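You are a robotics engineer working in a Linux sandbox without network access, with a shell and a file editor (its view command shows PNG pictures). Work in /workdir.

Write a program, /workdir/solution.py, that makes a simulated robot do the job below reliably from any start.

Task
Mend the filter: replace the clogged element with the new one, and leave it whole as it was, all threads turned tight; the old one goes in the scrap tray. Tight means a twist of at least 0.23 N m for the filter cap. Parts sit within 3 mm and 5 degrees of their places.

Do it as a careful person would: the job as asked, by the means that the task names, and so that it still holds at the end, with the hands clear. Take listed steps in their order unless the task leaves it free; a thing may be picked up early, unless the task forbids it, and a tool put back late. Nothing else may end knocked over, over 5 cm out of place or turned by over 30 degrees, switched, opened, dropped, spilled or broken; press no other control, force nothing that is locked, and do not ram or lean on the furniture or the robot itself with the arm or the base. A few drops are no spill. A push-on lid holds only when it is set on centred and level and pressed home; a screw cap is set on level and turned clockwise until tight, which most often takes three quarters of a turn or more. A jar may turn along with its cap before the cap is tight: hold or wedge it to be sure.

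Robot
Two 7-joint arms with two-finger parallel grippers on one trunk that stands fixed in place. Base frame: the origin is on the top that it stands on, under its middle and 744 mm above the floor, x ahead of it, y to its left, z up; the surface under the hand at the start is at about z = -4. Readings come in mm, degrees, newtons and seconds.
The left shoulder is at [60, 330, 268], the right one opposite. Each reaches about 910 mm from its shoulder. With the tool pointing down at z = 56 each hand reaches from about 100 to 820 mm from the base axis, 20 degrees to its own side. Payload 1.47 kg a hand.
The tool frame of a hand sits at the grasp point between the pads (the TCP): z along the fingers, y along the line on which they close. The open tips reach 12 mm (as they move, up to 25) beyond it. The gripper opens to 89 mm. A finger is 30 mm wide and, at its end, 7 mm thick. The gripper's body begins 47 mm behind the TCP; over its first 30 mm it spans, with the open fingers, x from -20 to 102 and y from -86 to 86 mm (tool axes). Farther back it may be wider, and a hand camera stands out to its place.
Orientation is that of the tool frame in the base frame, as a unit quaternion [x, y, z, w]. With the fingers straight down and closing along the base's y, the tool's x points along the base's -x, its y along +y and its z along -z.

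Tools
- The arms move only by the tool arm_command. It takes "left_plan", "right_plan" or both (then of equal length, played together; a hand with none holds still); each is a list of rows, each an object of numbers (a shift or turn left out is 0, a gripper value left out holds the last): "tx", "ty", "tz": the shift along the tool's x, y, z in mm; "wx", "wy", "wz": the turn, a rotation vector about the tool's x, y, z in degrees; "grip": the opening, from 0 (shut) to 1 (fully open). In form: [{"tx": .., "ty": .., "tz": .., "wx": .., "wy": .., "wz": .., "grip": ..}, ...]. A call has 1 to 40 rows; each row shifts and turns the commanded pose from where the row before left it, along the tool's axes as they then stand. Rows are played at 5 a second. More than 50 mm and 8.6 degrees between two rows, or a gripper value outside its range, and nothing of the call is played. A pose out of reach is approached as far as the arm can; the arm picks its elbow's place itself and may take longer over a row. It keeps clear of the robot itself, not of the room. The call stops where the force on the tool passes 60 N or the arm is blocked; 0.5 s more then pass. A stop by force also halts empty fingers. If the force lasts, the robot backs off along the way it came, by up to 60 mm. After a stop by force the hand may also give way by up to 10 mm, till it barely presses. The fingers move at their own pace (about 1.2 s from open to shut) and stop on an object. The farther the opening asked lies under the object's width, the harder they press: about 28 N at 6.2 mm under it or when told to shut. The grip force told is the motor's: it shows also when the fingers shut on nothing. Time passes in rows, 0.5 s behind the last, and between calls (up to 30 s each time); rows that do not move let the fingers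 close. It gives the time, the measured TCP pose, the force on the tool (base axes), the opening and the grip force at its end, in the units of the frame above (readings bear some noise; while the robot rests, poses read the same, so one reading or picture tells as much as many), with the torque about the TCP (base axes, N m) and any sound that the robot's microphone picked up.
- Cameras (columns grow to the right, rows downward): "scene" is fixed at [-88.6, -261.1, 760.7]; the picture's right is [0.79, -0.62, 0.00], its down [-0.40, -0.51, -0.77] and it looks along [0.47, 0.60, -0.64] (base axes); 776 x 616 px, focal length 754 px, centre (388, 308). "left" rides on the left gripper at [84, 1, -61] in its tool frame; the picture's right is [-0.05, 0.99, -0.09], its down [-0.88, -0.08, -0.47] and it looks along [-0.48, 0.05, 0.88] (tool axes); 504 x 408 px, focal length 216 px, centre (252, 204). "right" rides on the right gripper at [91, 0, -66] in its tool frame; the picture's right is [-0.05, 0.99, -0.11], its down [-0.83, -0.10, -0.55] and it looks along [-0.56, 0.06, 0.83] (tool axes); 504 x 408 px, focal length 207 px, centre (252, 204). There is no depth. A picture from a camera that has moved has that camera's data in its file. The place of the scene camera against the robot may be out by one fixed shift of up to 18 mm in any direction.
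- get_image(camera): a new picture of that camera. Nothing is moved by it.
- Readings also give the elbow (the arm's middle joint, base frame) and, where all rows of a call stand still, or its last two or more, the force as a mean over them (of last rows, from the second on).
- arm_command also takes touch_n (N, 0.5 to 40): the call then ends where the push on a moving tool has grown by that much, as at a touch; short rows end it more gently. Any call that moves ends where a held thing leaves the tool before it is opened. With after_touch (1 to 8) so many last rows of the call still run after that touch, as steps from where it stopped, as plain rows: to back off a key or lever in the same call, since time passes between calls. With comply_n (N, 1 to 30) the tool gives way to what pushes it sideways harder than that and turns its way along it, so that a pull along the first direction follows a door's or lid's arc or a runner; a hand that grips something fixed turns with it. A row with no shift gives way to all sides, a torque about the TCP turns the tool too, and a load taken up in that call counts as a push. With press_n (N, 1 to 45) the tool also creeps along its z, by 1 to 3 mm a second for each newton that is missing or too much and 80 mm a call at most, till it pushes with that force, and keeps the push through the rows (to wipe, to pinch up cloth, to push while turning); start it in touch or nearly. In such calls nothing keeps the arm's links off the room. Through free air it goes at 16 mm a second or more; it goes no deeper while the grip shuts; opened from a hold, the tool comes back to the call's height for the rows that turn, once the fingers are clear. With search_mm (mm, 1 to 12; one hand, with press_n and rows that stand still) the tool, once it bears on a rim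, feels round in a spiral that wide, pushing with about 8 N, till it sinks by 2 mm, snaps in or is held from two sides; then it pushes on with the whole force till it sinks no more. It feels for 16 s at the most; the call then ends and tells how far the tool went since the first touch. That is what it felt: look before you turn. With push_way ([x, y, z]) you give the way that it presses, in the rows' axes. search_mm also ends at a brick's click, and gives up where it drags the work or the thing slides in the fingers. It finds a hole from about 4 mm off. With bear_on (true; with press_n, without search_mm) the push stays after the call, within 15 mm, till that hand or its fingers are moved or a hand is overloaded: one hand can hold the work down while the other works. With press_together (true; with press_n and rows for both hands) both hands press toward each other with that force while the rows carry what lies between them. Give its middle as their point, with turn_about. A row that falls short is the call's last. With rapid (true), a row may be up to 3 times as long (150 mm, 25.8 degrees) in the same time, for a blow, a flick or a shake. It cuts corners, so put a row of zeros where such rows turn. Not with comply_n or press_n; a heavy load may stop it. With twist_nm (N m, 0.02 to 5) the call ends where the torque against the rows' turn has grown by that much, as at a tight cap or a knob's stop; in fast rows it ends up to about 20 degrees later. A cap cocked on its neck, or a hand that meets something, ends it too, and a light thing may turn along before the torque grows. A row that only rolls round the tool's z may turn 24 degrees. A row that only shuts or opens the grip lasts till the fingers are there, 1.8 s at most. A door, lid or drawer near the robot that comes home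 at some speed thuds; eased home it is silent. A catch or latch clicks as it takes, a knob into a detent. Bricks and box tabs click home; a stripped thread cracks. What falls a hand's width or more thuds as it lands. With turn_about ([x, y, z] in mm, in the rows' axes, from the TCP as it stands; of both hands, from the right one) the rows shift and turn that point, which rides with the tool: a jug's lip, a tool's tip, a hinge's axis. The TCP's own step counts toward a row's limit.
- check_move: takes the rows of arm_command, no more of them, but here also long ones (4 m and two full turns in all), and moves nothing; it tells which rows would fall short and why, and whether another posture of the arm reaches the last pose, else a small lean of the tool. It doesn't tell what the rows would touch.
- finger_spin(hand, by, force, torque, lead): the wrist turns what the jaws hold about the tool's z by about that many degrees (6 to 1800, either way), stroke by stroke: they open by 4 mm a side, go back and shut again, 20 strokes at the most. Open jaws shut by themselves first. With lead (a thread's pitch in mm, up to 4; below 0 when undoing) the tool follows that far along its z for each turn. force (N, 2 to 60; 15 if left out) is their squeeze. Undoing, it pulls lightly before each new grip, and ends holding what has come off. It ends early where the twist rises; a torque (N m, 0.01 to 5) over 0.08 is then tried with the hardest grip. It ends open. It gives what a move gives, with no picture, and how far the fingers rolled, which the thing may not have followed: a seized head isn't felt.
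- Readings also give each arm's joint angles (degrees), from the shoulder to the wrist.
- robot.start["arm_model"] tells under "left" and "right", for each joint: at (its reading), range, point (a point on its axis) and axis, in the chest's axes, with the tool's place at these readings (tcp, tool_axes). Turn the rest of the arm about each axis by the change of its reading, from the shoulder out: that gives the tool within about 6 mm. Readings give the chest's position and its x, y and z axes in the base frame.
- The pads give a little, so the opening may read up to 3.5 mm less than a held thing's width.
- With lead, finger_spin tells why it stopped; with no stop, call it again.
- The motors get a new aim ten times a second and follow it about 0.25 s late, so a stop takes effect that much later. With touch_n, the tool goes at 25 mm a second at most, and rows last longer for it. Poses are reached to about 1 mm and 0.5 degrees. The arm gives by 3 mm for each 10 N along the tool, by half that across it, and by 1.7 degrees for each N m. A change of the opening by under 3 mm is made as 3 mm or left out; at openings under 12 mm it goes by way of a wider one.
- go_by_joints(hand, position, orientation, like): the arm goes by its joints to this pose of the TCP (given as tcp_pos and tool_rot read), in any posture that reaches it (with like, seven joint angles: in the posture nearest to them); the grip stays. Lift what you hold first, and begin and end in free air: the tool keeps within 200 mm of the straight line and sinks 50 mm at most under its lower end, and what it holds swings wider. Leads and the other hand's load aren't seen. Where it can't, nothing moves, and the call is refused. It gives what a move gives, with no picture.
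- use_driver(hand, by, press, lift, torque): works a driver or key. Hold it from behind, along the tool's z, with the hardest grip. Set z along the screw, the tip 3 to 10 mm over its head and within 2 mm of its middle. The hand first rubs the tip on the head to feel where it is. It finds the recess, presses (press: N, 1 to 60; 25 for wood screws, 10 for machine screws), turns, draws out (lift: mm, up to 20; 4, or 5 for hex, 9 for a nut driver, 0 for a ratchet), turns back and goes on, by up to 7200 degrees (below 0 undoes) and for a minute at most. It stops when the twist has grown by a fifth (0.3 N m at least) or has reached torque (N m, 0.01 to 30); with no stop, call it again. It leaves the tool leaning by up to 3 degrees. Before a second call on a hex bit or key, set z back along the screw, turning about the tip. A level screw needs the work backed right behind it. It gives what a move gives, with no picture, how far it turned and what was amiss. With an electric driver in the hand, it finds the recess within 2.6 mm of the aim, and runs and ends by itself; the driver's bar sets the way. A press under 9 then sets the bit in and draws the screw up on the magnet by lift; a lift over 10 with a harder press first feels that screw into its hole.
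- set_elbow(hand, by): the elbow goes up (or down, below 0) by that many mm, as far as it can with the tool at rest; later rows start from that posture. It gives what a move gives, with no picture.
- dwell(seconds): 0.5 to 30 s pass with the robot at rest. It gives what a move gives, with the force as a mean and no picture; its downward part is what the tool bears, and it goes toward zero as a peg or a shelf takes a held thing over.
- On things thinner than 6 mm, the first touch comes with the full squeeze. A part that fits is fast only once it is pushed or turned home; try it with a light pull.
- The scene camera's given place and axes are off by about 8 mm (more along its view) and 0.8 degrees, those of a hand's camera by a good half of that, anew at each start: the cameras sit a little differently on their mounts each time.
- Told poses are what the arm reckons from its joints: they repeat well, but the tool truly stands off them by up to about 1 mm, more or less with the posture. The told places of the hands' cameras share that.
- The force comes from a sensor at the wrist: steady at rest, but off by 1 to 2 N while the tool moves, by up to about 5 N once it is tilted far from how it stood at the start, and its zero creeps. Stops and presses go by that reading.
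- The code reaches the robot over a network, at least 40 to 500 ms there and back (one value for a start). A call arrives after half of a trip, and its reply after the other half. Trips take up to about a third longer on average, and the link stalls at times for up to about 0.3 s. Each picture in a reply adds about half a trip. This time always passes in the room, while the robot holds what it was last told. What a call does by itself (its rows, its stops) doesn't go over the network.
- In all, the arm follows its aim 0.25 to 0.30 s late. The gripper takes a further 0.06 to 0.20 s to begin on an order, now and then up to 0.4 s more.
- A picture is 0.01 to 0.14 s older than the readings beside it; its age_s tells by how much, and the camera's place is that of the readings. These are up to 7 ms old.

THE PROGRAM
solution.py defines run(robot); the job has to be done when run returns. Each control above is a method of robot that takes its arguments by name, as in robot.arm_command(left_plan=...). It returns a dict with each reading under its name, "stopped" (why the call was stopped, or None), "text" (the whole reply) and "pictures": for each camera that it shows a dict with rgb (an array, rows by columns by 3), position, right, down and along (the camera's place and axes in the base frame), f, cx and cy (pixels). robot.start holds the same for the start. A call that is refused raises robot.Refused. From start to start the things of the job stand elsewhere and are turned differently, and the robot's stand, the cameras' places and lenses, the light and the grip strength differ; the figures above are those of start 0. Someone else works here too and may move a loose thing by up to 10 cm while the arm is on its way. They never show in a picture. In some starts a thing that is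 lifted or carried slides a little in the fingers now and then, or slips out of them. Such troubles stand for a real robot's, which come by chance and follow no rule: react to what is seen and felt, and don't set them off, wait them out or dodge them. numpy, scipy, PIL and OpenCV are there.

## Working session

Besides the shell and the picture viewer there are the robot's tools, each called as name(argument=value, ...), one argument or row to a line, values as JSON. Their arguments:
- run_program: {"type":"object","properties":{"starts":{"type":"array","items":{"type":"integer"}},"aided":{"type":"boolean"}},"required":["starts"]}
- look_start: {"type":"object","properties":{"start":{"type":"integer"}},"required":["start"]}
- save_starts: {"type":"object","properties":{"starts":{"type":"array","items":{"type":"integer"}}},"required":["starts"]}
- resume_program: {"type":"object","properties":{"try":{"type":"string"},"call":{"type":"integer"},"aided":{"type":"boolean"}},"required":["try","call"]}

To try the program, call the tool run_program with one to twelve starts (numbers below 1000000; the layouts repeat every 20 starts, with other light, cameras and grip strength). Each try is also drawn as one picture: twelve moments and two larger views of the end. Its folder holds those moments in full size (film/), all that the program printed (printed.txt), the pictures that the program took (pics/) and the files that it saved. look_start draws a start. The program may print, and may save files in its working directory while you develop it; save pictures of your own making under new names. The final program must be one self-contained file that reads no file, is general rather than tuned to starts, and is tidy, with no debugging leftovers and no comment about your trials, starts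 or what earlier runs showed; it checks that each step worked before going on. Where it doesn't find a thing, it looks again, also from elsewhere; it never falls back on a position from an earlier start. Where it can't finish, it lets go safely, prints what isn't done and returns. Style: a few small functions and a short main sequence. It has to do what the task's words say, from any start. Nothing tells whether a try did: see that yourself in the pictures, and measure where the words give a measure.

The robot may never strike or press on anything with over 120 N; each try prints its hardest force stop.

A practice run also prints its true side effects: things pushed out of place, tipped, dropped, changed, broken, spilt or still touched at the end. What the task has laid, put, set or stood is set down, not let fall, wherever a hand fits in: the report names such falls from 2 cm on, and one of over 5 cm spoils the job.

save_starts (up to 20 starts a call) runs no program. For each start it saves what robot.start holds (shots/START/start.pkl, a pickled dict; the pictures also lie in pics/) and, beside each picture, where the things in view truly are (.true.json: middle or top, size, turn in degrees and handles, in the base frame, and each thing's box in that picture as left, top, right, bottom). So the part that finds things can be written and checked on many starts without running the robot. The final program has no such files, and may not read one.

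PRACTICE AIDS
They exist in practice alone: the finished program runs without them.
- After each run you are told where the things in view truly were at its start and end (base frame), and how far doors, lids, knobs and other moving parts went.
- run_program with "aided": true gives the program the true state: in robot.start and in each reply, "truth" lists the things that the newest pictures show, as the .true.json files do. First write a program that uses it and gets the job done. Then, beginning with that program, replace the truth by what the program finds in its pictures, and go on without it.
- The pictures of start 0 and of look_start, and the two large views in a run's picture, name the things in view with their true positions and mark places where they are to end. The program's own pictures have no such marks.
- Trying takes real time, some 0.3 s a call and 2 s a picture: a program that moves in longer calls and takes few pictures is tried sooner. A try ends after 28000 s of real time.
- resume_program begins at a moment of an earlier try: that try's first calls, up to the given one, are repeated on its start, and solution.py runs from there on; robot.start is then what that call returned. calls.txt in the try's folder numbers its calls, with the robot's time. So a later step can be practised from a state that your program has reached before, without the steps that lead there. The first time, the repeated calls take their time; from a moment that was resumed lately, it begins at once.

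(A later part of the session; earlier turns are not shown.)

```bash
cd /workdir && cat src/40_see.py src/45_bench.py
```

```text
# ---------------------------------------------------------------- seeing

@dataclass
class Camera:
    """The hand camera's told place and axes on the tool, their error (shift, turn) and the table's colour to it."""
    place: np.ndarray
    axes: np.ndarray
    error: np.ndarray
    table: np.ndarray = None


class View:
    """A picture of the hand camera, with colours relative to the table's."""

    def __init__(self, picture, camera, opening):
        self.camera = camera
        if camera.table is None:
            camera.table = np.median(picture["rgb"][40:240, 100:400], axis=(0, 1)).astype(np.float32)
        self.focal, self.centre = picture["f"], np.array([picture["cx"], picture["cy"]]) - 0.5
        self.told_eye = np.array(picture["position"], float)
        self.told_axes = np.array([picture["right"], picture["down"], picture["along"]], float)
        self.rot = Rotation.from_matrix(self.told_axes.T @ camera.axes)
        self.tcp = self.told_eye - self.rot.apply(camera.place)
        self.rgb = (cv2.GaussianBlur(picture["rgb"].astype(np.float32), (0, 0), 0.7) + 4) / (camera.table + 4)
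        self.clear = np.ones(self.rgb.shape[:2], np.float32)
        self.cover(self.tcp + self.rot.apply(box) for box in gripper_boxes(opening))
        r, g, b = cv2.split(self.rgb)
        amber = np.clip(np.log(np.minimum(r, g) / b) - 0.15, 0, 0.5)
        cool = np.clip(np.maximum(g, b) / r - 1.12, 0, 0.3)
        self.colours = {"dark": -np.log(np.maximum(b + 2.5 * cool, 0.4)) / 0.35,
                        "red": np.log(r / np.maximum(g, 2 * g - b)) / 0.35,
                        "cream": np.log(np.maximum(np.minimum(g, r), 3 * amber)) / 0.12}

    @property
    def eye(self):
        return self.told_eye + self.rot.apply(self.camera.error[:3])

    def project(self, points):
        axes = Rotation.from_rotvec(self.camera.error[3:], degrees=True).as_matrix() @ self.told_axes
        local = (points - self.eye) @ axes.T
        return self.centre + self.focal * local[..., :2] / np.maximum(local[..., 2:], 1.0)

    def cover(self, bodies):
        """Mark what these bodies, each given by points, hide."""
        self.clear = self.clear.copy()
        for points in bodies:
            ahead = points[(points - self.eye) @ self.told_axes[2] > 10]
            if len(ahead):
                cv2.fillConvexPoly(self.clear, cv2.convexHull(self.project(ahead).round().astype(np.int32)), 0)
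        return self


def sample(image, pixels):
    """The image's values at fractional pixels; zero outside it."""
    flat = pixels.reshape(-1, 2).astype(np.float32)
    padded = np.resize(flat, (len(flat) // 1000 + 1, 1000, 2))
    values = cv2.remap(image, padded, None, cv2.INTER_LINEAR)
    return values.reshape(-1, *image.shape[2:])[:len(flat)].reshape(pixels.shape[:-1] + image.shape[2:])


def edges(part, eye):
    """Points on a part's edges, the edge's direction there, and its kind: 1 outline, 0 inner, -1 unseen."""
    sight = (eye - part.point(0)) / part.scale
    level = sight @ part.axis
    out = sight - level * part.axis
    u = unit(out)
    v = np.cross(part.axis, u)
    angle = np.radians(np.arange(-177.0, 180.0, 6.0))
    radial = np.outer(np.cos(angle), u) + np.outer(np.sin(angle), v)
    shape = STRAINER_FROM_BELOW if part.shape is STRAINER and level < STRAINER.body / 2 else part.shape
    rims = shape.rims
    profile = ((0, rims[0][1]), *rims, (0, rims[-1][1]))
    facing = [(h1 - h0) * (radial @ out - r0) > (r1 - r0) * (level - h0) for (r0, h0), (r1, h1) in zip(profile, profile[1:])]
    kinds = [np.where(below != above, 1, -1) for below, above in zip(facing, facing[1:])]
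    for radius, height in shape.rings:
        face = 1 if radius > 0.9 * shape.radius else 0 if height < shape.body / 2 else -1
        kinds.append(np.where(facing[face], 0, -1))
    for radius, height in shape.boss:
        on_top = (radial * radius * (shape.body - level) + out * (height - shape.body)) / (height - level)
        kinds.append(np.where(length(on_top) > shape.radius, 0, -1))
    points = [part.point(height) + radial * radius * part.scale for radius, height in rims + shape.rings + shape.boss]
    ways = [np.cross(part.axis, radial)] * len(points)
    heights = np.arange(6.0, part.shape.body - 12, 4.0)[:, None]
    limb = np.arccos(min(1.0, part.shape.radius / (length(out) + 1e-6)))
    for side in (-limb, limb):
        points.append(part.point(heights) + part.radius * (np.cos(side) * u + np.sin(side) * v))
        ways.append(np.tile(part.axis, (len(heights), 1)))
        kinds.append(np.full(len(heights), 1 if limb > 0.3 else -1))
    return np.vstack(points), np.vstack(ways), np.hstack(kinds)


def across(view, points, ways):
    """Pixels of edge points, and the directions across the edge in the picture."""
    pixels = view.project(points)
    along = unit(view.project(points + 0.1 * ways) - pixels)
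    return pixels, along[..., ::-1] * [1, -1]


def edge_offsets(view, part, reach):
    """Per edge point: the normal, how far along it the picture shows an edge, how plainly, and a weight."""
    points, ways, kinds = edges(part, view.eye)
    pixels, normals = across(view, points, ways)
    normals *= np.where(dot(normals, pixels - view.project(part.middle)) < 0, -1, 1)
    steps = np.arange(-reach - 1, reach + 1.01, 0.5)
    lines = pixels[:, None] + steps[:, None] * normals[:, None]
    rgb, colour = sample(view.rgb, lines), sample(view.colours[part.shape.colour], lines)
    slope = length(rgb[:, 2:] - rgb[:, :-2])
    if part.shape.colour != "cream":
        slope[(kinds[:, None] == 1) & (colour[:, 2:] > colour[:, :-2])] = 0
    before, here, after = slope[:, :-2], slope[:, 1:-1], slope[:, 2:]
    peaks = np.where((here >= before) & (here > after), here, 0)
    best = np.arange(len(pixels)), np.argmax(peaks * np.exp(-(steps[2:-2] / reach) ** 2), axis=1)
    offsets = steps[2:-2][best[1]] + 0.25 * np.clip((after - before)[best] / ((2 * here - before - after)[best] + 1e-6), -1, 1)
    seen = (kinds >= 0) & (sample(view.clear, pixels) > 0.99)
    plainness = peaks[best] / (0.02 + 0.065 * rgb.mean(axis=(1, 2)))
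    return normals, offsets, np.clip(plainness - 0.25, 0, 1), seen * np.where(kinds == 1, 1.0, 0.5)


def all_offsets(views, part, reach):
    return [np.concatenate(column) for column in zip(*(edge_offsets(view, part, reach) for view in views))]


def fit(views, model, spread, reaches=(5, 4, 3, 2, 2, 2)):
    """The parameters, near zero within their spread, for which the model's edges lie on the pictures' edges."""
    spread = np.array(spread, float)
    x = np.zeros(len(spread))

    def pixels(x):
        part = model(x * spread)
        return np.vstack([view.project(edges(part, view.eye)[0]) for view in views])

    for reach in reaches:
        moved = [pixels(x + step) for step in 1e-3 * np.eye(len(x))]
        now = pixels(x)
        normals, offsets, plainness, weights = all_offsets(views, model(x * spread), reach)
        slopes = np.hstack([dot(other - now, normals) for other in moved]) / 1e-3
        step = np.zeros(len(x))
        for _ in range(5):
            w = weights * plainness / (1 + ((offsets - slopes @ step) / (0.25 * reach)) ** 2)
            step = np.linalg.solve(slopes.T * w @ slopes + np.eye(len(x)), slopes.T @ (w * offsets) - x)
        x += step
    return model(x * spread)


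def refine(views, part, loose=True):
    """The part's pose fitted to the pictures; only a loose part may rise and tilt."""
    spread = [8, 8, 8, 0.2, 0.2, 0.2] if loose else [8, 8, 0, 0, 0, 0]
    return fit(views, lambda x: part.at(part.middle + x[:3], unit(part.axis + x[3:])), spread)


def support(views, part):
    """The weight of the part's edges that the pictures confirm, and of all that they should show."""
    _, offsets, plainness, weights = all_offsets(views, part, 3)
    return np.sum(weights * plainness * np.exp(-(offsets / 1.3) ** 2)), weights.sum()


def agreement(views, part):
    confirmed, expected = support(views, part)
    return confirmed / max(expected, 30)


def merit(views, part):
    """How much speaks for a pose; in doubt, a part is the right way up."""
    confirmed, expected = support(views, part)
    return confirmed - 0.35 * expected + 6 * part.axis[2]


def best_fit(views, guesses):
    """Of the poses fitted from these guesses, the one that the pictures speak for most."""
    return max((refine(views, guess) for guess in guesses), key=lambda part: merit(views, part))


def outline_contrast(view, part, middles, axes):
    """For many poses at once, at points round the outline: how much more of the part's colour is inside."""
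    ray = unit(middles - view.eye)
    u = unit(np.cross(ray, view.told_axes[0]))
    angle = np.radians(np.arange(15.0, 360.0, 30.0))[:, None]
    outward = np.cos(angle) * u[:, None] + np.sin(angle) * np.cross(ray, u)[:, None]
    upward = dot(outward, axes[:, None])
    rim = np.sign(upward) * part.half * axes[:, None] + part.radius * unit(outward - upward * axes[:, None])
    rim = np.concatenate([rim, 0.51 * (rim + np.roll(rim, 1, axis=1))], axis=1)
    outward = np.concatenate([outward, unit(outward + np.roll(outward, 1, axis=1))], axis=1)
    margin = outward * (0.12 * part.radius + length(middles - view.eye)[:, None, None] / view.focal)
    colour = view.colours[part.shape.colour]
    inner, core, outer = (view.project(middles[:, None] + r) for r in (rim - margin, 0.6 * rim, rim + margin))
    contrast = np.minimum(sample(colour, inner), sample(colour, core)) - np.maximum(sample(colour, outer), -0.3)
    return np.clip(contrast, -0.3, 1), (sample(view.clear, inner) > 0.99) & (sample(view.clear, outer) > 0.99)


def likeness(views, part, middles, axes):
    """From 0 to 1: how well the pictures show the part in each of these poses."""
    contrast, seen = np.concatenate([outline_contrast(view, part, middles, axes) for view in views], axis=2)
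    return np.sum(contrast * seen, axis=1) / np.maximum(seen.sum(axis=1), 18 * min(len(views), 2))


def best_match(views, part, middles, axes, loose=True):
    """The likeliest of these poses, improved by random trials; a loose part may also rise and tilt."""
    votes = sum(sample(view.clear * np.clip(cv2.dilate(view.colours[part.shape.colour], disc(7)) - 0.5, -0.5, 1),
                       view.project(middles)) for view in views)
    seen = sum(sample(view.clear, view.project(middles)) for view in views)
    coloured = np.argsort(-votes / (seen + 0.2))[:8000]
    middles, axes = middles[coloured], np.broadcast_to(axes, middles.shape)[coloured]
    for spread in (0.3, 0.2, 0.12, 0.07, 0.04, 0):
        best = np.argsort(-likeness(views, part, middles, axes))[:30]
        middles, axes = np.tile(middles[best], (30, 1)), np.tile(axes[best], (30, 1))
        noise = RANDOM.normal(0, spread, (2, len(middles) - len(best), 3))
        middles[len(best):] += noise[0] * part.radius * [0.6, 0.6, 0.6 * loose]
        axes[len(best):] = unit(axes[len(best):] + noise[1] * loose)
    return part.at(middles[0], axes[0])


def amberness(views, part):
    """How much redder than blue an element's paper is: about 0.3 when it is new, and 0.05 when clogged."""
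    def facing_side(view):
        sight = view.eye - part.middle
        return part.point(np.arange(40.0, 64.0)[:, None]) + part.radius * unit(sight - part.axis * (sight @ part.axis))
    return max(np.mean(sample(view.rgb, view.project(facing_side(view))) @ [1, 0, -1]) for view in views)


def disc(size):
    return cv2.getStructuringElement(cv2.MORPH_ELLIPSE, (size, size))


def bare_table(view):
    """Mask of the large plain areas that have the table's colour."""
    logs = np.log(cv2.GaussianBlur(view.rgb, (0, 0), 1.2))
    grey = logs.mean(axis=2)
    tint = length(logs - grey[..., None])
    plain = (abs(grey + 0.05 - np.median(grey[:240])) < 0.3) & (tint < 0.1) & (cv2.morphologyEx(grey, cv2.MORPH_GRADIENT, disc(5)) < 0.12)
    plain = cv2.morphologyEx((plain * view.clear).astype(np.uint8), cv2.MORPH_CLOSE, disc(3))
    _, labels, stats, _ = cv2.connectedComponentsWithStats(cv2.erode(plain, disc(15)))
    large = (stats[labels, cv2.CC_STAT_AREA] > 3000) & (labels > 0)
    return cv2.dilate(large.astype(np.float32), disc(19))


def pattern(view):
    """From -1 to 1: where the picture is darker or lighter than round there."""
    grey = np.log(view.rgb.mean(axis=2))
    return view.clear * np.tanh(5 * (cv2.GaussianBlur(grey, (0, 0), 2) - cv2.GaussianBlur(grey, (0, 0), 5)))


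def green(view):
    r, g, b = cv2.split(view.rgb)
    return view.clear * ((g > 1.17 * r) & (g > 1.08 * b))


# ---------------------------------------------------------------- the bench

CELL = 5.0
CELLS = np.dstack(np.meshgrid(np.arange(-100.0, 1000.0, CELL), np.arange(-650.0, 650.0, CELL), [0.0]))
TRAY = np.array([163.0, 128.0, 24.0])       # its nominal size
TRAY_FLOOR = 4.0
LEAFLET_SLOPE = 1.77                        # its rise per mm
TALL = 300.0                                # the height assumed for things that aren't known
LOOSE = 100.0                               # about the height of the tallest loose part
ROBOT_FEET = (length(CELLS) < 60) | (length(CELLS - [60, 330, 0]) < 85) | (length(CELLS - [60, -330, 0]) < 85)


def cell_of(points):
    """Columns and rows of the map."""
    return np.clip((points - CELLS[0, 0])[..., :2] / CELL, 0, np.subtract(CELLS.shape[1::-1], 1)).round().astype(np.int32)


def distance_to(mask):
    return CELL * cv2.distanceTransform((~mask).astype(np.uint8), cv2.DIST_L2, 5).clip(0, 1000)


def tray_depth(points, middle, turn):
    """How far inside the tray's rim these points lie."""
    local = (points - middle) @ compass([turn, turn + 90]).T
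    return np.min(TRAY[:2] / 2 - abs(local), axis=-1)


class Bench:
    """What is known of the table and the things on it."""

    def __init__(self):
        self.top = 0.0                      # the table's height
        self.bare = np.zeros(CELLS.shape[:2], bool)
        self.bulky = ~self.bare             # large things, and what wasn't seen
        self.bulk = TALL                    # map of their heights
        self.tray = np.zeros(3), 0.0        # the middle of its floor, and its heading
        self.closed = None                  # the height of the cap's head at the start
        self.shaken = False                 # a mishap may have undone the step before
        self.snags = []                     # hand poses that met something unforeseen
        self.housing, self.cap = Part("housing", HOUSING), Part("cap", CAP)
        self.retainer, self.strainer = Part("retainer", RETAINER), Part("strainer", STRAINER)
        self.old, self.new = Part("clogged element", ELEMENT), Part("new element", ELEMENT)

    def others(self, part=None):
        """The parts that aren't in the hand, without the given one."""
        parts = self.housing, self.cap, self.retainer, self.strainer, self.old, self.new
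        return [other for other in parts if other.middle is not None and other is not part]

    def seated(self, part):
        return part.at(self.housing.point(part.shape.seat + part.shape.body / 2), UP, self.housing.scale)

    def buried(self, part, middles):
        """True where the part can't be, since it would lie within the filter, below its own place."""
        lowest = self.seated(part).middle[2] - part.shape.slack - THREAD * (part.shape is CAP)
        return (apart(middles, self.housing.middle) < self.housing.radius + 5) & (middles[..., 2] < lowest)

    def set_filter(self, cap):
        """Take the closed filter's place and size from its cap."""
        self.cap.move_to(cap)
        self.new.scale = cap.scale
        self.housing.move_to(cap.at(np.r_[cap.middle[:2], self.top + cap.scale * HOUSING.body / 2]))
        for part in (self.old, self.strainer, self.retainer):
            part.move_to(self.seated(part))

    def chart(self, views):
        """Map the table, the tray and what else stands about."""
        self.update_bare(views)
        if not self.find_tray(views):
            raise Mishap("the scrap tray isn't in sight")
        low = self.bare | (tray_depth(CELLS, *self.tray) > -15)
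        self.bulky = ROBOT_FEET | (~low & (distance_to(distance_to(low) > 95) < 135))
        self.bulk = self.bulk_heights(views)

    def update_bare(self, views):
        """Renew the map of free table as far as these pictures show it."""
        cells, shown, bare = CELLS + UP * self.top, False, False
        for view in views:
            pixels, near = view.project(cells), apart(cells, view.eye) < 1.7 * view.eye[2]
            beside_parts = copy(view).cover(part.surface(4) for part in self.others()).clear
            shown |= near & (sample(beside_parts, pixels) > 0.99)
            bare |= near & (sample(bare_table(view), pixels) > 0.5)
        self.bare = ~ROBOT_FEET & (bare | self.bare & ~shown)

    def find_tray(self, views):
        votes = sum(sample(2 * green(view) - view.clear, view.project(CELLS + UP * (self.top + TRAY[2] / 2)))
                    for view in views)
        patch, turns = CELLS[:45, :45], np.arange(0.0, 180.0, 4.0)
        floors = [(tray_depth(patch, patch[22, 22], turn) > 0).astype(np.float32) for turn in turns]
        votes = cv2.GaussianBlur(np.clip(votes, -0.5, 1), (0, 0), 1.5)
        scores = np.array([cv2.filter2D(votes, -1, floor / floor.sum()) for floor in floors])
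        turn, row, column = np.unravel_index(scores.argmax(), scores.shape)
        if scores.max() > 0.2:
            self.tray = CELLS[row, column] + UP * (self.top + TRAY_FLOOR), turns[turn]
        return scores.max() > 0.2

    def bulk_heights(self, views):
        """Heights for what is bulky. The leaflet is the leaning plane on which all pictures show the same print."""
        feet = CELLS[distance_to(self.bulky) + distance_to(self.bare) < 12][::7] + UP * self.top
        board = np.array(list(product(np.arange(10, 180, 12), np.arange(-160, 161, 20))))
        patterns, turns = [pattern(view) for view in views], np.arange(0.0, 360.0, 3.0)

        def sameness(turn):
            points = feet[:, None] + board @ [compass(turn) + LEAFLET_SLOPE * UP, compass(turn + 90)]
            prints = [sample(image, view.project(points)) for image, view in zip(patterns, views)]
            return sum(a * b for a, b in combinations(prints, 2)).mean(axis=1)

        scores = np.array([sameness(turn) for turn in turns])
        turn, foot = np.unravel_index(scores.argmax(), scores.shape)
        behind, aside = np.moveaxis((CELLS - feet[foot]) @ compass(turns[turn] + [0, 90]).T, -1, 0)
        sure = scores.max() > max(0.35, 1.3 * scores[abs(wrap(turns - turns[turn])) > 20].max())
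        under = sure & (behind > -80) & (abs(aside) < 300) & ~ROBOT_FEET
        return np.where(under, np.clip(LEAFLET_SLOPE * (behind + 20), 5, TALL), TALL)

    def heights(self, without=None):
        """Map of the heights over the table; a part is left out together with those that it is stacked on."""
        heights = np.where(self.bulky, self.bulk, TRAY[2] * (abs(tray_depth(CELLS, *self.tray) - 2) < 5))
        for part in self.others():
            if part is self.housing:
                heights = np.maximum(heights, FITTINGS[1] * (apart(CELLS, part.middle) < FITTINGS[0] * part.scale))
            if without is None or apart(part.middle, without.middle) > 8:
                points = np.vstack([part.surface(), part.point(part.shape.height)])
                outline = cv2.fillConvexPoly(np.zeros_like(heights), cv2.convexHull(cell_of(points)), 1.0)
                heights = np.maximum(heights, outline * (points[:, 2].max() - self.top))
        return heights

    def clearance(self, without=None, wary=False):
        """A function that tells how far points of the tool are, at each hand pose, from things as high as they.

        If wary, a loose part is assumed wherever the table wasn't seen bare.
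        """
        heights = np.maximum(self.heights(without), wary * LOOSE * (distance_to(self.bare) > 12))
        room = np.array([distance_to(heights > level) for level in np.arange(1, TALL + 10, 10)])

        def measure(poses, points):
            points = poses[:, None, :3] + np.einsum("nij,kj->nki", attitude(*poses.T[3:]).as_matrix(), points)
            level = np.clip((points[..., 2] - self.top - 8) // 10, 0, len(room) - 1).astype(int)
            column, row = np.moveaxis(cell_of(points), -1, 0)
            return room[level, row, column]
        return measure

    def free_places(self, margin):
        """Points of the table ahead of the shoulders with this much free table round them."""
        taken = ~self.bare | (self.heights() > 0) | (tray_depth(CELLS, *self.tray) > 0)
        free = (distance_to(taken) > margin) & (CELLS[..., 0] > 130)
        return CELLS[::4, ::4][free[::4, ::4]] + UP * self.top

    def screened(self, views, part):
        """The views without what stands before the part."""
        def before(points, view):
            level = (points - part.middle) * [1, 1, 0]
            return points[(points[:, 2] > part.middle[2] - part.drop + 4) & (length(level) > part.radius + 4)
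                          & (level @ (view.eye - part.middle) > 0)]
        return [copy(view).cover(before(other.surface(2), view) for other in self.others(part)) for view in views]

    def search(self, views, part):
        """Where the part is likeliest: standing or lying on the table, or somewhere on the filter."""
        spots = CELLS[~self.bulky] + UP * self.top
        for other in self.others(part):
            if other.shape.colour == part.shape.colour and other.radius >= part.radius:
                spots = spots[apart(spots, other.middle) > other.radius + 10]
        column = spots[apart(spots, self.housing.middle) < 50]
        groups = [(spots, axis) for axis in (UP, *compass([0, 45, 90, 135]))]
        groups.append((np.vstack([column + UP * z for z in np.arange(5, 150, 6)]), UP))
        poses = np.vstack([np.c_[feet + UP * part.at(None, axis).drop, np.tile(axis, (len(feet), 1))] for feet, axis in groups])
        poses = poses[~self.buried(part, poses[:, :3])]
        return best_match(views, part, poses[:, :3], poses[:, 3:])
```

```bash
cd /workdir && cat src/50_arm.py src/60_move.py src/70_find.py
```

```text
# ---------------------------------------------------------------- the arm

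class Arm:
    """The right arm, its camera and its latest readings."""

    def __init__(self, robot):
        self.robot, self.hold = robot, None
        self.shoulder = np.add(robot.start["chest position"], robot.start["arm_model"]["right"]["point"][0])
        self.read(robot.start)
        picture, to_tool = robot.start["pictures"]["right"], self.rot.inv()
        self.camera = Camera(to_tool.apply(picture["position"] - self.pos),
                             to_tool.apply([picture["right"], picture["down"], picture["along"]]), np.zeros(6))

    def azimuth(self, point):
        return heading(np.asarray(point)[..., :3] - self.shoulder)

    def read(self, reply):
        self.pos = np.array(reply["right_tcp_pos"], float)
        self.rot = Rotation.from_quat(reply["right_tool_rot"])
        self.time, self.opening, self.twist = reply["t"], reply["right_gripper_width"], reply["right_wrist_torque"][2]
        joints = reply["right_joint angles"]
        self.awkward = abs(joints[2]) > 40 or abs(joints[4]) > 120 or joints[5] < 5
        wound = self.azimuth(self.pos) - joints[4] - joints[6]
        self.yaw = wound + wrap(heading(self.rot.apply([0, 1, 0])) + 90 - wound)
        self.lean = np.degrees(np.arcsin(self.rot.apply([1, 0, 0])[2]))
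        self.pose = np.r_[self.pos, self.yaw, self.lean]

    def rows(self, poses, step=40.0, turn=8.0):
        """Rows that lead from here through the poses."""
        rows, pos, rot = [], self.pos, self.rot
        for pose in stages([self.pose, *poses], step, turn):
            to_tool, rot = rot.inv(), attitude(*pose[3:])
            row = np.r_[to_tool.apply(pose[:3] - pos), (to_tool * rot).as_rotvec(degrees=True)]
            rows.append(dict(zip(("tx", "ty", "tz", "wx", "wy", "wz"), row.tolist())))
            pos = pose[:3]
        return rows

    def play(self, rows, **guard):
        """Play rows; true if they ended at the touch or twist that was asked for."""
        for first in range(0, len(rows), 40):
            reply = self.robot.arm_command(right_plan=rows[first:first + 40], **guard)
            self.read(reply)
            if reply["stopped"]:
                if "asked" not in reply["stopped"] and "search_mm" not in guard:
                    raise Mishap(reply["stopped"])
                return True
        return False

    def go(self, *poses, step=40.0, turn=8.0, **guard):
        touched = self.play(self.rows(poses, step, turn) + [{}], **guard)
        if not touched and length(self.pose - poses[-1]) > 8:
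            raise Mishap("the arm fell short")
        return touched

    def unwind(self, pose):
        """Go by the joints to a pose with the hand upright, and with the elbow over the line from the shoulder."""
        like = [self.azimuth(pose), -15, 0, 110, 0, 85, self.azimuth(pose) - pose[3]]
        self.read(self.robot.go_by_joints(hand="right", position=pose[:3].tolist(), like=[float(a) for a in like],
                                          orientation=attitude(pose[3]).as_quat().tolist()))

    def reaches(self, poses):
        return "every row is in reach" in self.robot.check_move(right_plan=self.rows(poses, 120.0, 30.0))["text"]

    def rise(self, by, step=10.0, **guard):
        return self.go(raised(self.pose, by), step=step, **guard)

    def roll(self, by, step=20.0, lead=0.0, **guard):
        count = max(1, int(np.ceil(abs(by) / step)))
        return self.play([{"wz": float(by / count), "tz": float(lead * by / 360 / count)}] * count, **guard)

    def grip(self, opening):
        self.play([{"grip": float(min(opening / OPEN, 1))}])

    def grips(self, part):
        """Shut the fingers; true if they stop at the part's width."""
        self.grip(0)
        return abs(self.opening - part.width) < part.shape.slack

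    def take(self, part):
        """Note that the part is in the fingers now."""
        self.hold = Hold.of(part, self.pose)
        part.middle = None

    def look(self):
        return View(self.robot.get_image(camera="right")["pictures"]["right"], self.camera, self.opening)


# ---------------------------------------------------------------- finding a way

UPPER_ARM, FOREARM, WRIST, HAND = 298.0, 351.0, 76.0, 247.0
CRANK = np.radians(12.7)                    # of the forearm
HOME = np.array([310.0, -20.0, 350.0])
CARRIED = 40.0                              # how high over the bare table a part is carried


def strain(arm, poses):
    """Per hand pose: a cost for stretching or cramping the arm, for winding the wrist and for leaning the hand."""
    rot = attitude(*poses.T[3:])
    tool = rot.apply(UP)
    flange = poses[:, :3] - HAND * tool - arm.shoulder
    hinge = level = compass(heading(flange) + 90)
    for _ in range(2):
        wrist = flange + WRIST * unit(np.cross(hinge, tool))
        span = length(wrist)
        bend = np.arccos(np.clip((span ** 2 + FOREARM ** 2 - UPPER_ARM ** 2) / (2 * FOREARM * span), -1, 1))
        dip = (bend + CRANK - np.arcsin(wrist[:, 2] / span))[:, None]
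        forearm = compass(heading(wrist)) * np.cos(dip) - UP * np.sin(dip)
        hinge = unit(np.cross(forearm, tool))
    roll, spin = angle_between(hinge, level), angle_between(hinge, rot.apply([0, -1, 0]))
    stretch = length(wrist + UP * np.maximum(220 - poses[:, 2:3], 0))
    return (np.maximum(stretch - 590, 0) / 10 + (200 / span) ** 2 + (20 / (angle_between(forearm, tool) + 5)) ** 2
            + (roll / 115) ** 4 + (spin / 150) ** 4 + spin / 500 + abs(poses[:, 4]) / 25)


def effort(arm, bench, poses, opening=OPEN, without=None):
    """Per hand pose: the arm's strain and the nearness of other things."""
    poses = np.array(poses)
    nearness = np.clip(1 - bench.clearance(without)(poses, hand_points(opening)) / 30, 0, 1)
    snags = sum(20 * np.exp(-(length(poses - snag) / 35) ** 2) for snag in bench.snags)
    return strain(arm, poses) + 2 * np.sum(nearness ** 3, axis=1) + snags


def route(arm, bench, goal, clearance=None):
    """Poses that lead up, in the lowest clear arch over what is on the way, and to the goal or to above it."""
    def lifted(poses, z):
        return [raised(pose, max(z - pose[2], 0)) for pose in poses]

    def blocked(line):
        return np.flatnonzero(clearance(raised(line, -6), points).min(axis=1) <= 15)

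    points, clearance = hand_points(arm.opening), clearance or bench.clearance(wary=True)
    if arm.hold:
        points = np.vstack([points, arm.hold.placed(0, Rotation.identity()).surface()])
    hanging = -min(attitude(0, lean).apply(points)[:, 2].min() for lean in np.linspace(arm.lean, goal[4], 5))
    lowest = bench.top + hanging + (CARRIED if arm.hold else LOOSE + 20)
    start, end = lifted([arm.pose, goal], lowest)
    line = stages([start, start, end], 15, 8)
    hits = blocked(line)
    if not len(hits):
        return [start, end]
    for z in np.arange(lowest, 450, 10):
        arch = lifted(line[np.clip([hits[0] - 1, hits[-1] + 1], 0, len(line) - 1)], z)
        if not len(blocked(stages([arch[0], *arch], 15, 8))):
            break
    return [start] * int(hits[0] > 1) + arch + [end] * int(hits[-1] < len(line) - 1)


def plans(arm, bench, poses, costs, gap):
    """Ways to a few cheap poses that differ from each other; low ways come first, the more so with a load."""
    poses, penalty, clearance, found = np.array(poses), 0.0, bench.clearance(wary=True), {}
    for _ in poses[:16]:
        best = np.argmin(np.add(costs, penalty))
        found[best] = np.array([*route(arm, bench, raised(poses[best], gap), clearance), poses[best]])
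        penalty += 60 / (1 + length((poses - poses[best]) * [1, 1, 1, 3, 3]))
    return [found[i] for i in sorted(found, key=lambda i: costs[i] + found[i][:, 2].max() / (40 if arm.hold else 80))]


def recentre(arm, bench, yaw=0.0):
    """Bring the arm into an easy posture, high over the table."""
    home = np.r_[HOME, arm.azimuth(HOME) + yaw, 0]
    arm.play(arm.rows(route(arm, bench, home), step=25))
    arm.unwind(home)


def approach(arm, bench, poses, costs, gap=25.0):
    """Go to above the cheapest pose in reach, and return that pose."""
    for awkward in (arm.awkward and not arm.hold, True):
        if awkward:
            recentre(arm, bench)
        for up, *way, pose in plans(arm, bench, poses, costs, gap):
            if arm.reaches([up, *way, pose]):
                if up[2] > arm.pos[2]:
                    arm.go(up, step=8 if arm.hold else 30)
                arm.go(*way, step=25 if arm.hold else 35)
                return pose
    raise Mishap("there is no pose in reach")


def feel(arm, bench, point):
    """The height of the surface near a point, by a touch with shut fingers."""
    poses = [aim(point + 20 * UP, arm.azimuth(point) + yaw, 0, UP * tip_reach(0)) for yaw in YAWS]
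    pose = approach(arm, bench, poses, effort(arm, bench, poses), gap=0)
    arm.grip(0)
    if arm.go(pose, step=5, touch_n=5) or not arm.rise(-55, step=1.5, touch_n=4):
        raise Mishap("a surface isn't where it seemed to be")
    height = arm.pos[2] - tip_reach(0)
    arm.rise(30)
    arm.grip(OPEN)
    return height


# ---------------------------------------------------------------- looking for things

def survey(arm, bench):
    """Pictures of the whole table, each time from somewhat other places."""
    recentre(arm, bench, 130)
    arm.grip(OPEN)
    views = []
    for place in ((300, 160, 390), (330, 0, 400), (330, -190, 400), (480, -150, 400)):
        place = place + RANDOM.uniform(-20, 20, 3) * [1, 1, 0]
        arm.go(np.r_[place, arm.azimuth(place) + 130, 12 + RANDOM.uniform(-5, 5)])
        views.append(arm.look())
    return views


def inspect(arm, bench, part):
    """Close pictures of a part from three sides."""
    views, azimuth = [], arm.azimuth(part.middle)
    above = np.r_[part.middle[:2], max(part.middle[2] + part.drop + 80, bench.top + LOOSE + 35)]
    changes = np.array(list(product((0, 50, -50, -100, -150), (0, 50, -50), (0, 40, 80, 140), (0, 20, -20, 40, -40))))
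    places = above + changes[:, :3] @ [compass(azimuth), compass(azimuth + 90), UP]
    for side in np.copysign(120, arm.yaw - arm.azimuth(arm.pos)) * np.array([1, 0, -1]):
        poses = np.c_[places, azimuth + side + changes[:, 3], np.zeros(len(places))]
        approach(arm, bench, poses, effort(arm, bench, poses) + abs(changes).sum(axis=1) / 40, gap=0)
        if arm.opening < OPEN - 3:
            arm.grip(OPEN)
        views.append(arm.look())
    bench.update_bare(views)
    return views


def settled(views, bench, part):
    """A part that seems to stand on the table or on its seat does so exactly; a cap that seems to hover is on its head."""
    if part.shape is CAP and part.tilt < 5 and 12 < part.point(0)[2] - bench.top < 30:
        return part.at(np.r_[part.middle[:2], bench.top + CAP.height * part.scale - part.half], -UP)
    rests = [z for z in (bench.top + part.half, bench.seated(part).middle[2]) if abs(z - part.middle[2]) < 2.5]
    upright = refine(views, part.at(np.r_[part.middle[:2], rests or part.middle[2]]), loose=False)
    return upright if part.tilt < 5 or part.tilt < 10 and merit(views, upright) > 0.85 * merit(views, part) else part


def recognise(views, part):
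    """The part's pose in close pictures: as believed, or else any pose near there."""
    def both_ways(guess):
        return [guess.at(guess.middle, axis) for axis in (guess.axis, -guess.axis) if part.shape is not CAP or axis[2] > -0.9]

    found = best_fit(views, both_ways(part))
    for axis in (UP, *compass(np.arange(0, 180, 30)), *unit(UP + compass(np.arange(0, 360, 60)))):
        if agreement(views, found) < 0.72:
            near = best_match(views, part, part.middle + RANDOM.normal(0, 7, (1000, 3)), axis)
            found = best_fit(views, [found, *both_ways(near), *both_ways(near.at(near.middle, axis))])
    return found


def identify(views, bench, part, found):
    """Which part was found; the two elements differ only in their paper."""
    if part.shape is not ELEMENT:
        return part
    return bench.new if amberness(views, found) > (0.11 if part is bench.new else 0.2) else bench.old


def locate(arm, bench, part):
    """Measure where a part is. If it isn't where it was, search in turn round there and on the whole table."""
    for searches in range(6):
        views = inspect(arm, bench, part)
        screened = bench.screened(views, part)
        found = recognise(screened, part)
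        if agreement(screened, found) > 0.68 - 0.04 * searches and not bench.buried(part, found.middle):
            which = identify(views, bench, part, found) if searches else part
            which.move_to(settled(screened, bench, found))
            if which is part:
                return
        part.move_to(bench.search(survey(arm, bench) if searches % 2 else views, part))
    raise Mishap(f"the {part.name} isn't to be found")


def calibrate(views, cap, top):
    """Fit the cap's axis and size together with the error of the camera's mount."""
    def model(x):
        views[0].camera.error = x[3:]
        scale = cap.scale + x[2]
        return cap.at(np.r_[cap.middle[:2] + x[:2], top - scale * (CAP.height - CAP.body / 2)], UP, scale)

    cap = model(np.zeros(9))
    cap = best_match(views, cap, cap.middle + RANDOM.normal(0, 6, (500, 3)) * [1, 1, 0], UP, loose=False)
    return fit(views, model, [10, 10, 0.05, 5, 5, 5, 0.3, 0.3, 0.3], (16, 14, 12, 10, 8, 6, 4, 3, 2, 2, 2))


def measure_filter(arm, bench):
    """Find the filter's axis and size, and the camera's true place, from all round the cap."""
    head = bench.cap.point(CAP.height)
    head[2] = bench.closed = feel(arm, bench, head + 8 * UP)
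    views = []
    for yaw, aside, above in ((-120, 0, 130), (-120, -5, 45), (-120, 90, 55), (0, 90, 55), (0, -5, 45),
                              (0, 0, 130), (120, 0, 130), (120, 90, 55), (120, -5, 45)):
        pose = aim(head, arm.azimuth(head) + yaw, 0, [aside, 0, above])
        way = route(arm, bench, pose)
        if arm.reaches(way):
            arm.go(*way)
            views.append(arm.look())
    scale = (head[2] - bench.top) / (CAP.seat - THREAD + CAP.height)
    cap = calibrate(views, bench.cap.at(head, UP, scale), head[2])
    if agreement(views, cap) < 0.5 or abs(cap.scale - scale) > 0.05:
        raise Mishap("the cap doesn't look as it should")
    bench.set_filter(cap)
```

```bash
cd /workdir && cat src/80_handle.py src/90_run.py; cat dev/mk.sh; ls dev runs | head -120
```

```text
# ---------------------------------------------------------------- handling the parts

def grasp(part, yaw, lean):
    """The hand pose that takes an element by the end next to the hand, and a disc or a head with the finger tips."""
    height, reach, upright = part.pinch[0], tip_reach(part.width), wrap(lean + part.pitch(yaw))
    if part.shape is ELEMENT:
        height += np.clip(30 * np.cos(np.radians(upright)), -20, 20)
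    if 10 < height < part.shape.body:
        return aim(part.point(height), yaw, lean, [0, 0, reach - 12])
    flat = upright if part.tilt < 135 else wrap(upright, 180)
    return aim(part.point(height), yaw, lean, [-12 * np.clip(flat / 15, -1, 1), 0, reach - 3.5])


def grasps(arm, part, leans=LEANS):
    """All hand poses whose fingers close across the part's axis."""
    azimuth = arm.azimuth(part.middle)
    yaws = [*YAWS] if length(part.axis[:2]) < 0.1 else wrap(heading(part.axis) - azimuth + np.array([0, 180]))
    return [grasp(part, azimuth + yaw, lean) for yaw in yaws if abs(yaw) < 160 for lean in leans]


def handy_places(arm, bench, near, margin):
    """Free places on the table, the nearest and easiest to reach first."""
    places = bench.free_places(margin)
    if not len(places):
        raise Mishap("there is no free place on the table")
    costs = strain(arm, np.c_[places + 40 * UP, arm.azimuth(places), np.zeros(len(places))]) + apart(places, near) / 150
    return places[np.argsort(costs)]


def close_on(arm, bench, part, pose):
    """Come down round the part and shut the fingers on it."""
    arm.grip(part.width + 20)
    above = aim(pose[:3] + 6 * UP, *pose[3:], 12 * UP)
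    arm.go(above, step=5, touch_n=5) or arm.go(pose, step=3, touch_n=5)
    if length(arm.pos - pose[:3]) > 2.5:
        bench.snags.append(pose)
        arm.rise(20)
        raise Mishap(f"the hand met something on its way to the {part.name}")
    if not arm.grips(part):
        raise Mishap(f"the {part.name} isn't between the fingers")


def clumsiness(part, pose):
    """A cost for a grasp that leaves the part lying, or whose fingers would meet the table or the cap's body."""
    hold = Hold.of(part, pose)
    fingers = gripper_boxes(part.width)[0] - hold.middle
    ends = (pose[4], part.drop), (hold.upright - hold.tilt_left, part.rest(hold.tilt_left))
    too_deep = sum(max(-attitude(0, lean).apply(fingers)[:, 2].min() - height, 0) for lean, height in ends)
    wrong_end = part.shape is CAP and (abs(hold.upright) > 95) != (part.tilt > 110)
    return abs(hold.tilt_left) / 10 + too_deep + 100 * wrong_end


def pick(arm, bench, part, target):
    """Take a part so that it can be stood upright, and so that the arm reaches the target with it."""
    poses, part.fell = grasps(arm, part), False
    costs = effort(arm, bench, poses, part.width + 20, part) + [clumsiness(part, pose) for pose in poses]
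    if target and part.tilt < 1:
        there = {lean: effort(arm, bench, grasps(arm, target, [lean]), part.width + 14, target).min() for lean in LEANS}
        costs += [there[lean] for *_, lean in poses]
    close_on(arm, bench, part, approach(arm, bench, poses, costs))
    arm.take(part)


def check_hold(arm):
    """Look at the part in the fingers; returns the picture, with the part covered."""
    hold = arm.hold
    if not arm.grips(hold.part):
        raise Mishap(f"the {hold.part.name} slipped out")
    view = arm.look()
    believed = hold.placed(view.tcp, view.rot)
    slides = product((0, -5, 5), range(-5, 30 if hold.part.shape is ELEMENT else 10, 5), (0, -15, 15))
    seen = best_fit([view], [Hold(hold.part, hold.middle + [x, 0, z], hold.upright + turn).placed(view.tcp, view.rot)
                             for x, z, turn in slides])
    upright = wrap(arm.lean + seen.pitch(arm.yaw))
    if (length(view.project(seen.middle) - view.project(believed.middle)) > 3
            or length(seen.middle - believed.middle) > 4 or abs(wrap(upright - hold.upright)) > 5):
        if agreement([view], seen) > max(0.45, agreement([view], believed) + 0.15):
            arm.hold = Hold(hold.part, view.rot.inv().apply(seen.middle - view.tcp) * [1, 0, 1], upright)
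            raise Mishap(f"the {hold.part.name} slid in the fingers")
    return view.cover([believed.surface(2)])


def lower(arm, pose):
    """Lower the held part toward a pose till it rests; returns how far above the pose that was."""
    if not arm.go(raised(pose, 20), step=5, touch_n=6):
        if apart(arm.pose, pose) > 0.7:
            arm.go(raised(pose, 20))
        if not arm.go(raised(pose, -12), step=1, touch_n=7):
            raise Mishap(f"the {arm.hold.part.name} found no rest")
    return arm.pos[2] - pose[2]


def release(arm):
    part = arm.hold.part
    part.move_to(arm.hold.placed(arm.pos, arm.rot))
    arm.hold = None
    arm.grip(arm.opening + 14)
    arm.go(aim(arm.pos + 20 * UP, arm.yaw, arm.lean, 20 * UP), step=8)


def set_down(arm, bench, pose):
    if lower(arm, pose) > (8 if arm.hold.exact else 25):
        bench.snags.append(pose)
        raise Mishap(f"something is in the way of the {arm.hold.part.name}")
    release(arm)


def set_aside(arm, bench):
    """Set the held part on a free place, as upright as it can be; if it lies over, with room to turn it further."""
    hold = arm.hold
    part, tilt = hold.part, hold.tilt_left
    places = handy_places(arm, bench, arm.pos, part.radius + 40)
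    places = places[:900:9] if tilt or abs(hold.upright) > 25 else places[:150:3]
    poses, *later = ([aim(place + UP * part.rest(tilt), arm.azimuth(place) + yaw, lean, hold.middle) for place in places for yaw in YAWS]
                     for lean in ([hold.upright - tilt, min(LEANS), max(LEANS)] if tilt else [hold.upright]))
    costs = sum(effort(arm, bench, some, part.width + 20) for some in (poses, *later)) + apart(np.array(poses), arm.pose) / 200
    pose = approach(arm, bench, poses, costs)
    check_hold(arm)
    set_down(arm, bench, pose)


def carry_to(arm, bench, target):
    """Bring the held part upright over its target; returns the hand's pose there."""
    hold = arm.hold
    poses = [aim(target.middle, arm.azimuth(target.middle) + yaw, hold.upright, hold.middle) for yaw in YAWS]
    return approach(arm, bench, poses, effort(arm, bench, poses, hold.part.width + 14, target))


def push_home(arm, pose):
    """Lower the held part onto its seat. If it catches, push a little harder, then feel round for the hole."""
    gap, slack = lower(arm, pose), arm.hold.part.shape.slack
    for search in (False, True):
        if gap > slack - 1:
            if search:
                arm.play([{}] * 3, press_n=8, search_mm=4, push_way=arm.rot.inv().apply(-UP).tolist())
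            arm.rise(-gap - 8, step=1, touch_n=12)
            gap = arm.pos[2] - pose[2]
    return abs(gap) < slack


def take_head(arm, bench, yaw):
    """Grip the head of the cap on the filter, with the wrist wound to one side."""
    pose = grasp(bench.cap, arm.azimuth(bench.cap.middle) + yaw, 0)
    pose[:2] = bench.housing.middle[:2]
    if length(arm.pos - pose[:3]) > 5:
        return close_on(arm, bench, bench.cap, approach(arm, bench, [pose], [0]))
    arm.grip(bench.cap.width + 20)
    arm.roll(arm.yaw - pose[3])
    arm.go(pose)
    if not arm.grips(bench.cap):
        raise Mishap("the cap isn't between the fingers")


def turn_cap(arm, bench, by, step, twist):
    """Turn the gripped cap along its thread; true if the twist grew by this much."""
    start = arm.yaw
    stopped = arm.roll(by, step, PITCH, twist_nm=twist)
    bench.cap.middle = bench.cap.middle + UP * PITCH * (arm.yaw - start) / 360
    return stopped


def unscrew(arm, bench):
    """Turn the cap stroke by stroke till it follows a light pull; ends holding it."""
    for _ in range(8):
        take_head(arm, bench, -120)
        if turn_cap(arm, bench, -240, 20, 2.0):
            break
        start = arm.pos
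        if not arm.rise(10, step=2, touch_n=6):
            bench.cap.middle = bench.cap.middle + arm.pos - start
            return arm.take(bench.cap)
    raise Mishap("the cap doesn't come off")


def tighten(arm, bench):
    """Turn the cap down till it begins to bind, then slowly on; true if it reaches the closing twist."""
    for _ in range(8):
        take_head(arm, bench, 120)
        if turn_cap(arm, bench, 240, 12, 0.12):
            take_head(arm, bench, 120)
            for _ in range(25):
                if turn_cap(arm, bench, 8, 0.5, max(TIGHT - max(arm.twist, 0), 0.05)):
                    return True
    return False


# ---------------------------------------------------------------- the steps
# A step is called again and again till it answers DONE, or BACK to have the step before it checked.

DONE, BACK = 1, -1


def park_left_arm(arm, bench):
    """Lift the left hand and swing it out to its own side, with the elbow away from the work."""
    arm.robot.arm_command(left_plan=[{"tz": -20}] * 3)
    place = [295, 737, 400] + RANDOM.uniform(-10, 10, 3)
    reply = arm.robot.go_by_joints(hand="left", position=place.tolist(), orientation=attitude(180).as_quat().tolist(),
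                                   like=[-150, 0, 90, 90, 0, 90, 120])
    if length(reply["left_tcp_pos"] - place) < 50:
        return DONE


def take_stock(arm, bench):
    """Find the table, the filter, the new element and the tray."""
    arm.camera.error = np.zeros(6)
    views = survey(arm, bench)
    bench.chart(views)
    middles = CELLS[~bench.bulky] + UP * (bench.top + CAP.seat - THREAD + CAP.body / 2)
    bench.set_filter(best_match(views, bench.cap, middles, UP, loose=False))
    bench.new.move_to(bench.search(views, bench.new))
    bench.top = feel(arm, bench, handy_places(arm, bench, bench.cap.middle, 70)[0])
    measure_filter(arm, bench)
    bench.chart(views)
    bench.new.move_to(bench.search(views, bench.new))
    return DONE


def take_off(arm, bench, part):
    """Take a part off the filter and stand it on the table."""
    if not arm.hold:
        locate(arm, bench, part)
        if part.tilt < 1 and abs(part.point(0)[2] - bench.top) < 3:
            return DONE
        if part is bench.cap and part.tilt < 1 and apart(part.middle, bench.housing.middle) < 4:
            unscrew(arm, bench)
        else:
            pick(arm, bench, part, None)
    set_aside(arm, bench)


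def scrap(arm, bench, part):
    """Stand a part in the scrap tray."""
    def target():
        return part.at(bench.tray[0] + UP * part.half)

    if not arm.hold:
        locate(arm, bench, part)
        if tray_depth(part.surface(), *bench.tray).min() > 0 and not part.fell:
            return DONE
        pick(arm, bench, part, target())
    if not arm.hold.exact:
        return set_aside(arm, bench)
    planned = target()
    pose = carry_to(arm, bench, planned)
    if not bench.find_tray([check_hold(arm)]):
        set_aside(arm, bench)
        bench.find_tray(survey(arm, bench))
    elif apart(target().middle, planned.middle) < 20:
        set_down(arm, bench, pose)


def install(arm, bench, part):
    """Set a part on its seat in the filter."""
    target = bench.seated(part)
    if not arm.hold:
        locate(arm, bench, part)
        if part.tilt < 1 and all(abs(part.middle - target.middle) < [2, 2, part.shape.slack]) and not part.fell:
            return DONE
        if bench.shaken and apart(part.middle, target.middle) > 70:
            return BACK
        pick(arm, bench, part, target)
    if not arm.hold.exact:
        return set_aside(arm, bench)
    pose = carry_to(arm, bench, target)
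    check_hold(arm)
    if not push_home(arm, pose):
        raise Mishap(f"the {part.name} didn't go home")
    release(arm)


def screw_on(arm, bench):
    """Tighten the cap and feel that it is as far down as it was; if not, take it off again."""
    tight = tighten(arm, bench)
    arm.grip(bench.cap.width + 20)
    arm.rise(40)
    if tight and feel(arm, bench, bench.cap.point(CAP.height)) < bench.closed + 1:
        return DONE
    print("Trying again: the cap didn't run down its thread")
    bench.shaken = True
    locate(arm, bench, bench.cap)
    unscrew(arm, bench)
    arm.hold.exact = False
    return BACK


def withdraw(arm, bench):
    """Set down what is held, on a free place or else straight below, and lift the open hand clear."""
    if arm.hold:
        with suppress(Mishap):
            set_aside(arm, bench)
    if arm.hold:
        arm.rise(bench.top - arm.pos[2], step=5, touch_n=6)
        release(arm)
    recentre(arm, bench)
    arm.grip(OPEN)
    return DONE


# ---------------------------------------------------------------- the job

def regain(arm, bench):
    """After a mishap: expect a lost part under the hand, doubt a held one, and free empty fingers."""
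    if arm.hold and arm.grips(arm.hold.part):
        arm.hold.exact = False
        return
    if arm.hold:
        part, arm.hold = arm.hold.part, None
        on_table = part.at(np.r_[arm.pos[:2], bench.top + part.half])
        part.move_to(on_table if apart(arm.pos, bench.housing.middle) > 60 else bench.seated(part))
        part.fell = True
    arm.grip(arm.opening + 14)


def work(arm, bench, steps):
    """Go through the steps, starting anew after each mishap; returns those that stay undone."""
    done, deadline, troubles = 0, arm.time + 400 * len(steps), Counter()
    for _ in range(15 * len(steps)):
        if done == len(steps) or arm.time > deadline or troubles[done] > 15:
            break
        _, step, *parts = steps[done]
        try:
            answer = step(arm, bench, *parts)
            done += answer or 0
            bench.shaken &= answer != DONE
        except (Mishap, ValueError, arm.robot.Refused) as trouble:
            print(f"Trying again: {trouble}")
            troubles[done] += 1
            bench.shaken = True
            with suppress(Mishap):
                regain(arm, bench)
    return [step[0] for step in steps[done:]]


def run(robot):
    arm, bench = Arm(robot), Bench()
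    undone = work(arm, bench, [
        ("move the left arm aside", park_left_arm),
        ("find the filter, the new element and the tray", take_stock),
        ("take off the cap", take_off, bench.cap),
        ("take off the retainer", take_off, bench.retainer),
        ("take off the strainer", take_off, bench.strainer),
        ("put the clogged element in the scrap tray", scrap, bench.old),
        ("fit the new element", install, bench.new),
        ("refit the strainer", install, bench.strainer),
        ("refit the retainer", install, bench.retainer),
        ("set the cap on", install, bench.cap),
        ("screw the cap tight", screw_on)])
    undone += work(arm, bench, [("lift the hand clear", withdraw)])
    print("Not done: " + "; ".join(undone) if undone else "The filter is mended.")
cd /workdir; cat src/*.py dev/hook.py "$@" > solution.py && python -c "import solution"; rm -f log.txt; python -m pyflakes solution.py 2>/dev/null | head; date
dev:
a1.py
cal.pkl
cal2.pkl
cal3.pkl
col.py
cs.py
e1.py
e2.py
e3.py
e4.py
e5.py
e6.py
e7.py
ed.py
ev.sh
hook.py
inj.py
jt.sh
lg.sh
lib0.py
lying.pkl
mk.sh
mkset.py
mont.py
off.py
pk.py
scen.py
slip.py
smoke.py
st.py
sv.sh
t1.py
t10.py
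t11.py
t12.py
t13.py
t14.py
t15.py
t16.py
t17.py
t18.py
t19.py
t2.py
t20.py
t21.py
t22.py
t23.py
t24.py
t25.py
t26.py
t3.py
t4.py
t5.py
t6.py
t7.py
t8.py
t9.py

runs:
015_start2
018_start0
018_start1
018_start10
018_start14
018_start16
018_start18
018_start19
018_start2
018_start6
018_start8
019_start0
019_start10
019_start11
019_start13
019_start16
019_start18
019_start19
019_start2
019_start3
019_start5
019_start6
019_start7
021_start100
021_start101
021_start102
021_start103
021_start104
021_start105
021_start106
021_start107
021_start108
021_start109
021_start110
021_start111
025_start112
025_start113
025_start114
025_start115
025_start116
025_start117
025_start118
025_start119
025_start120
025_start121
025_start122
025_start123
026_start116
026_start120
026_start124
026_start125
026_start126
026_start127
026_start128
026_start129
026_start130
026_start131
026_start132
026_start133
027_start106
```

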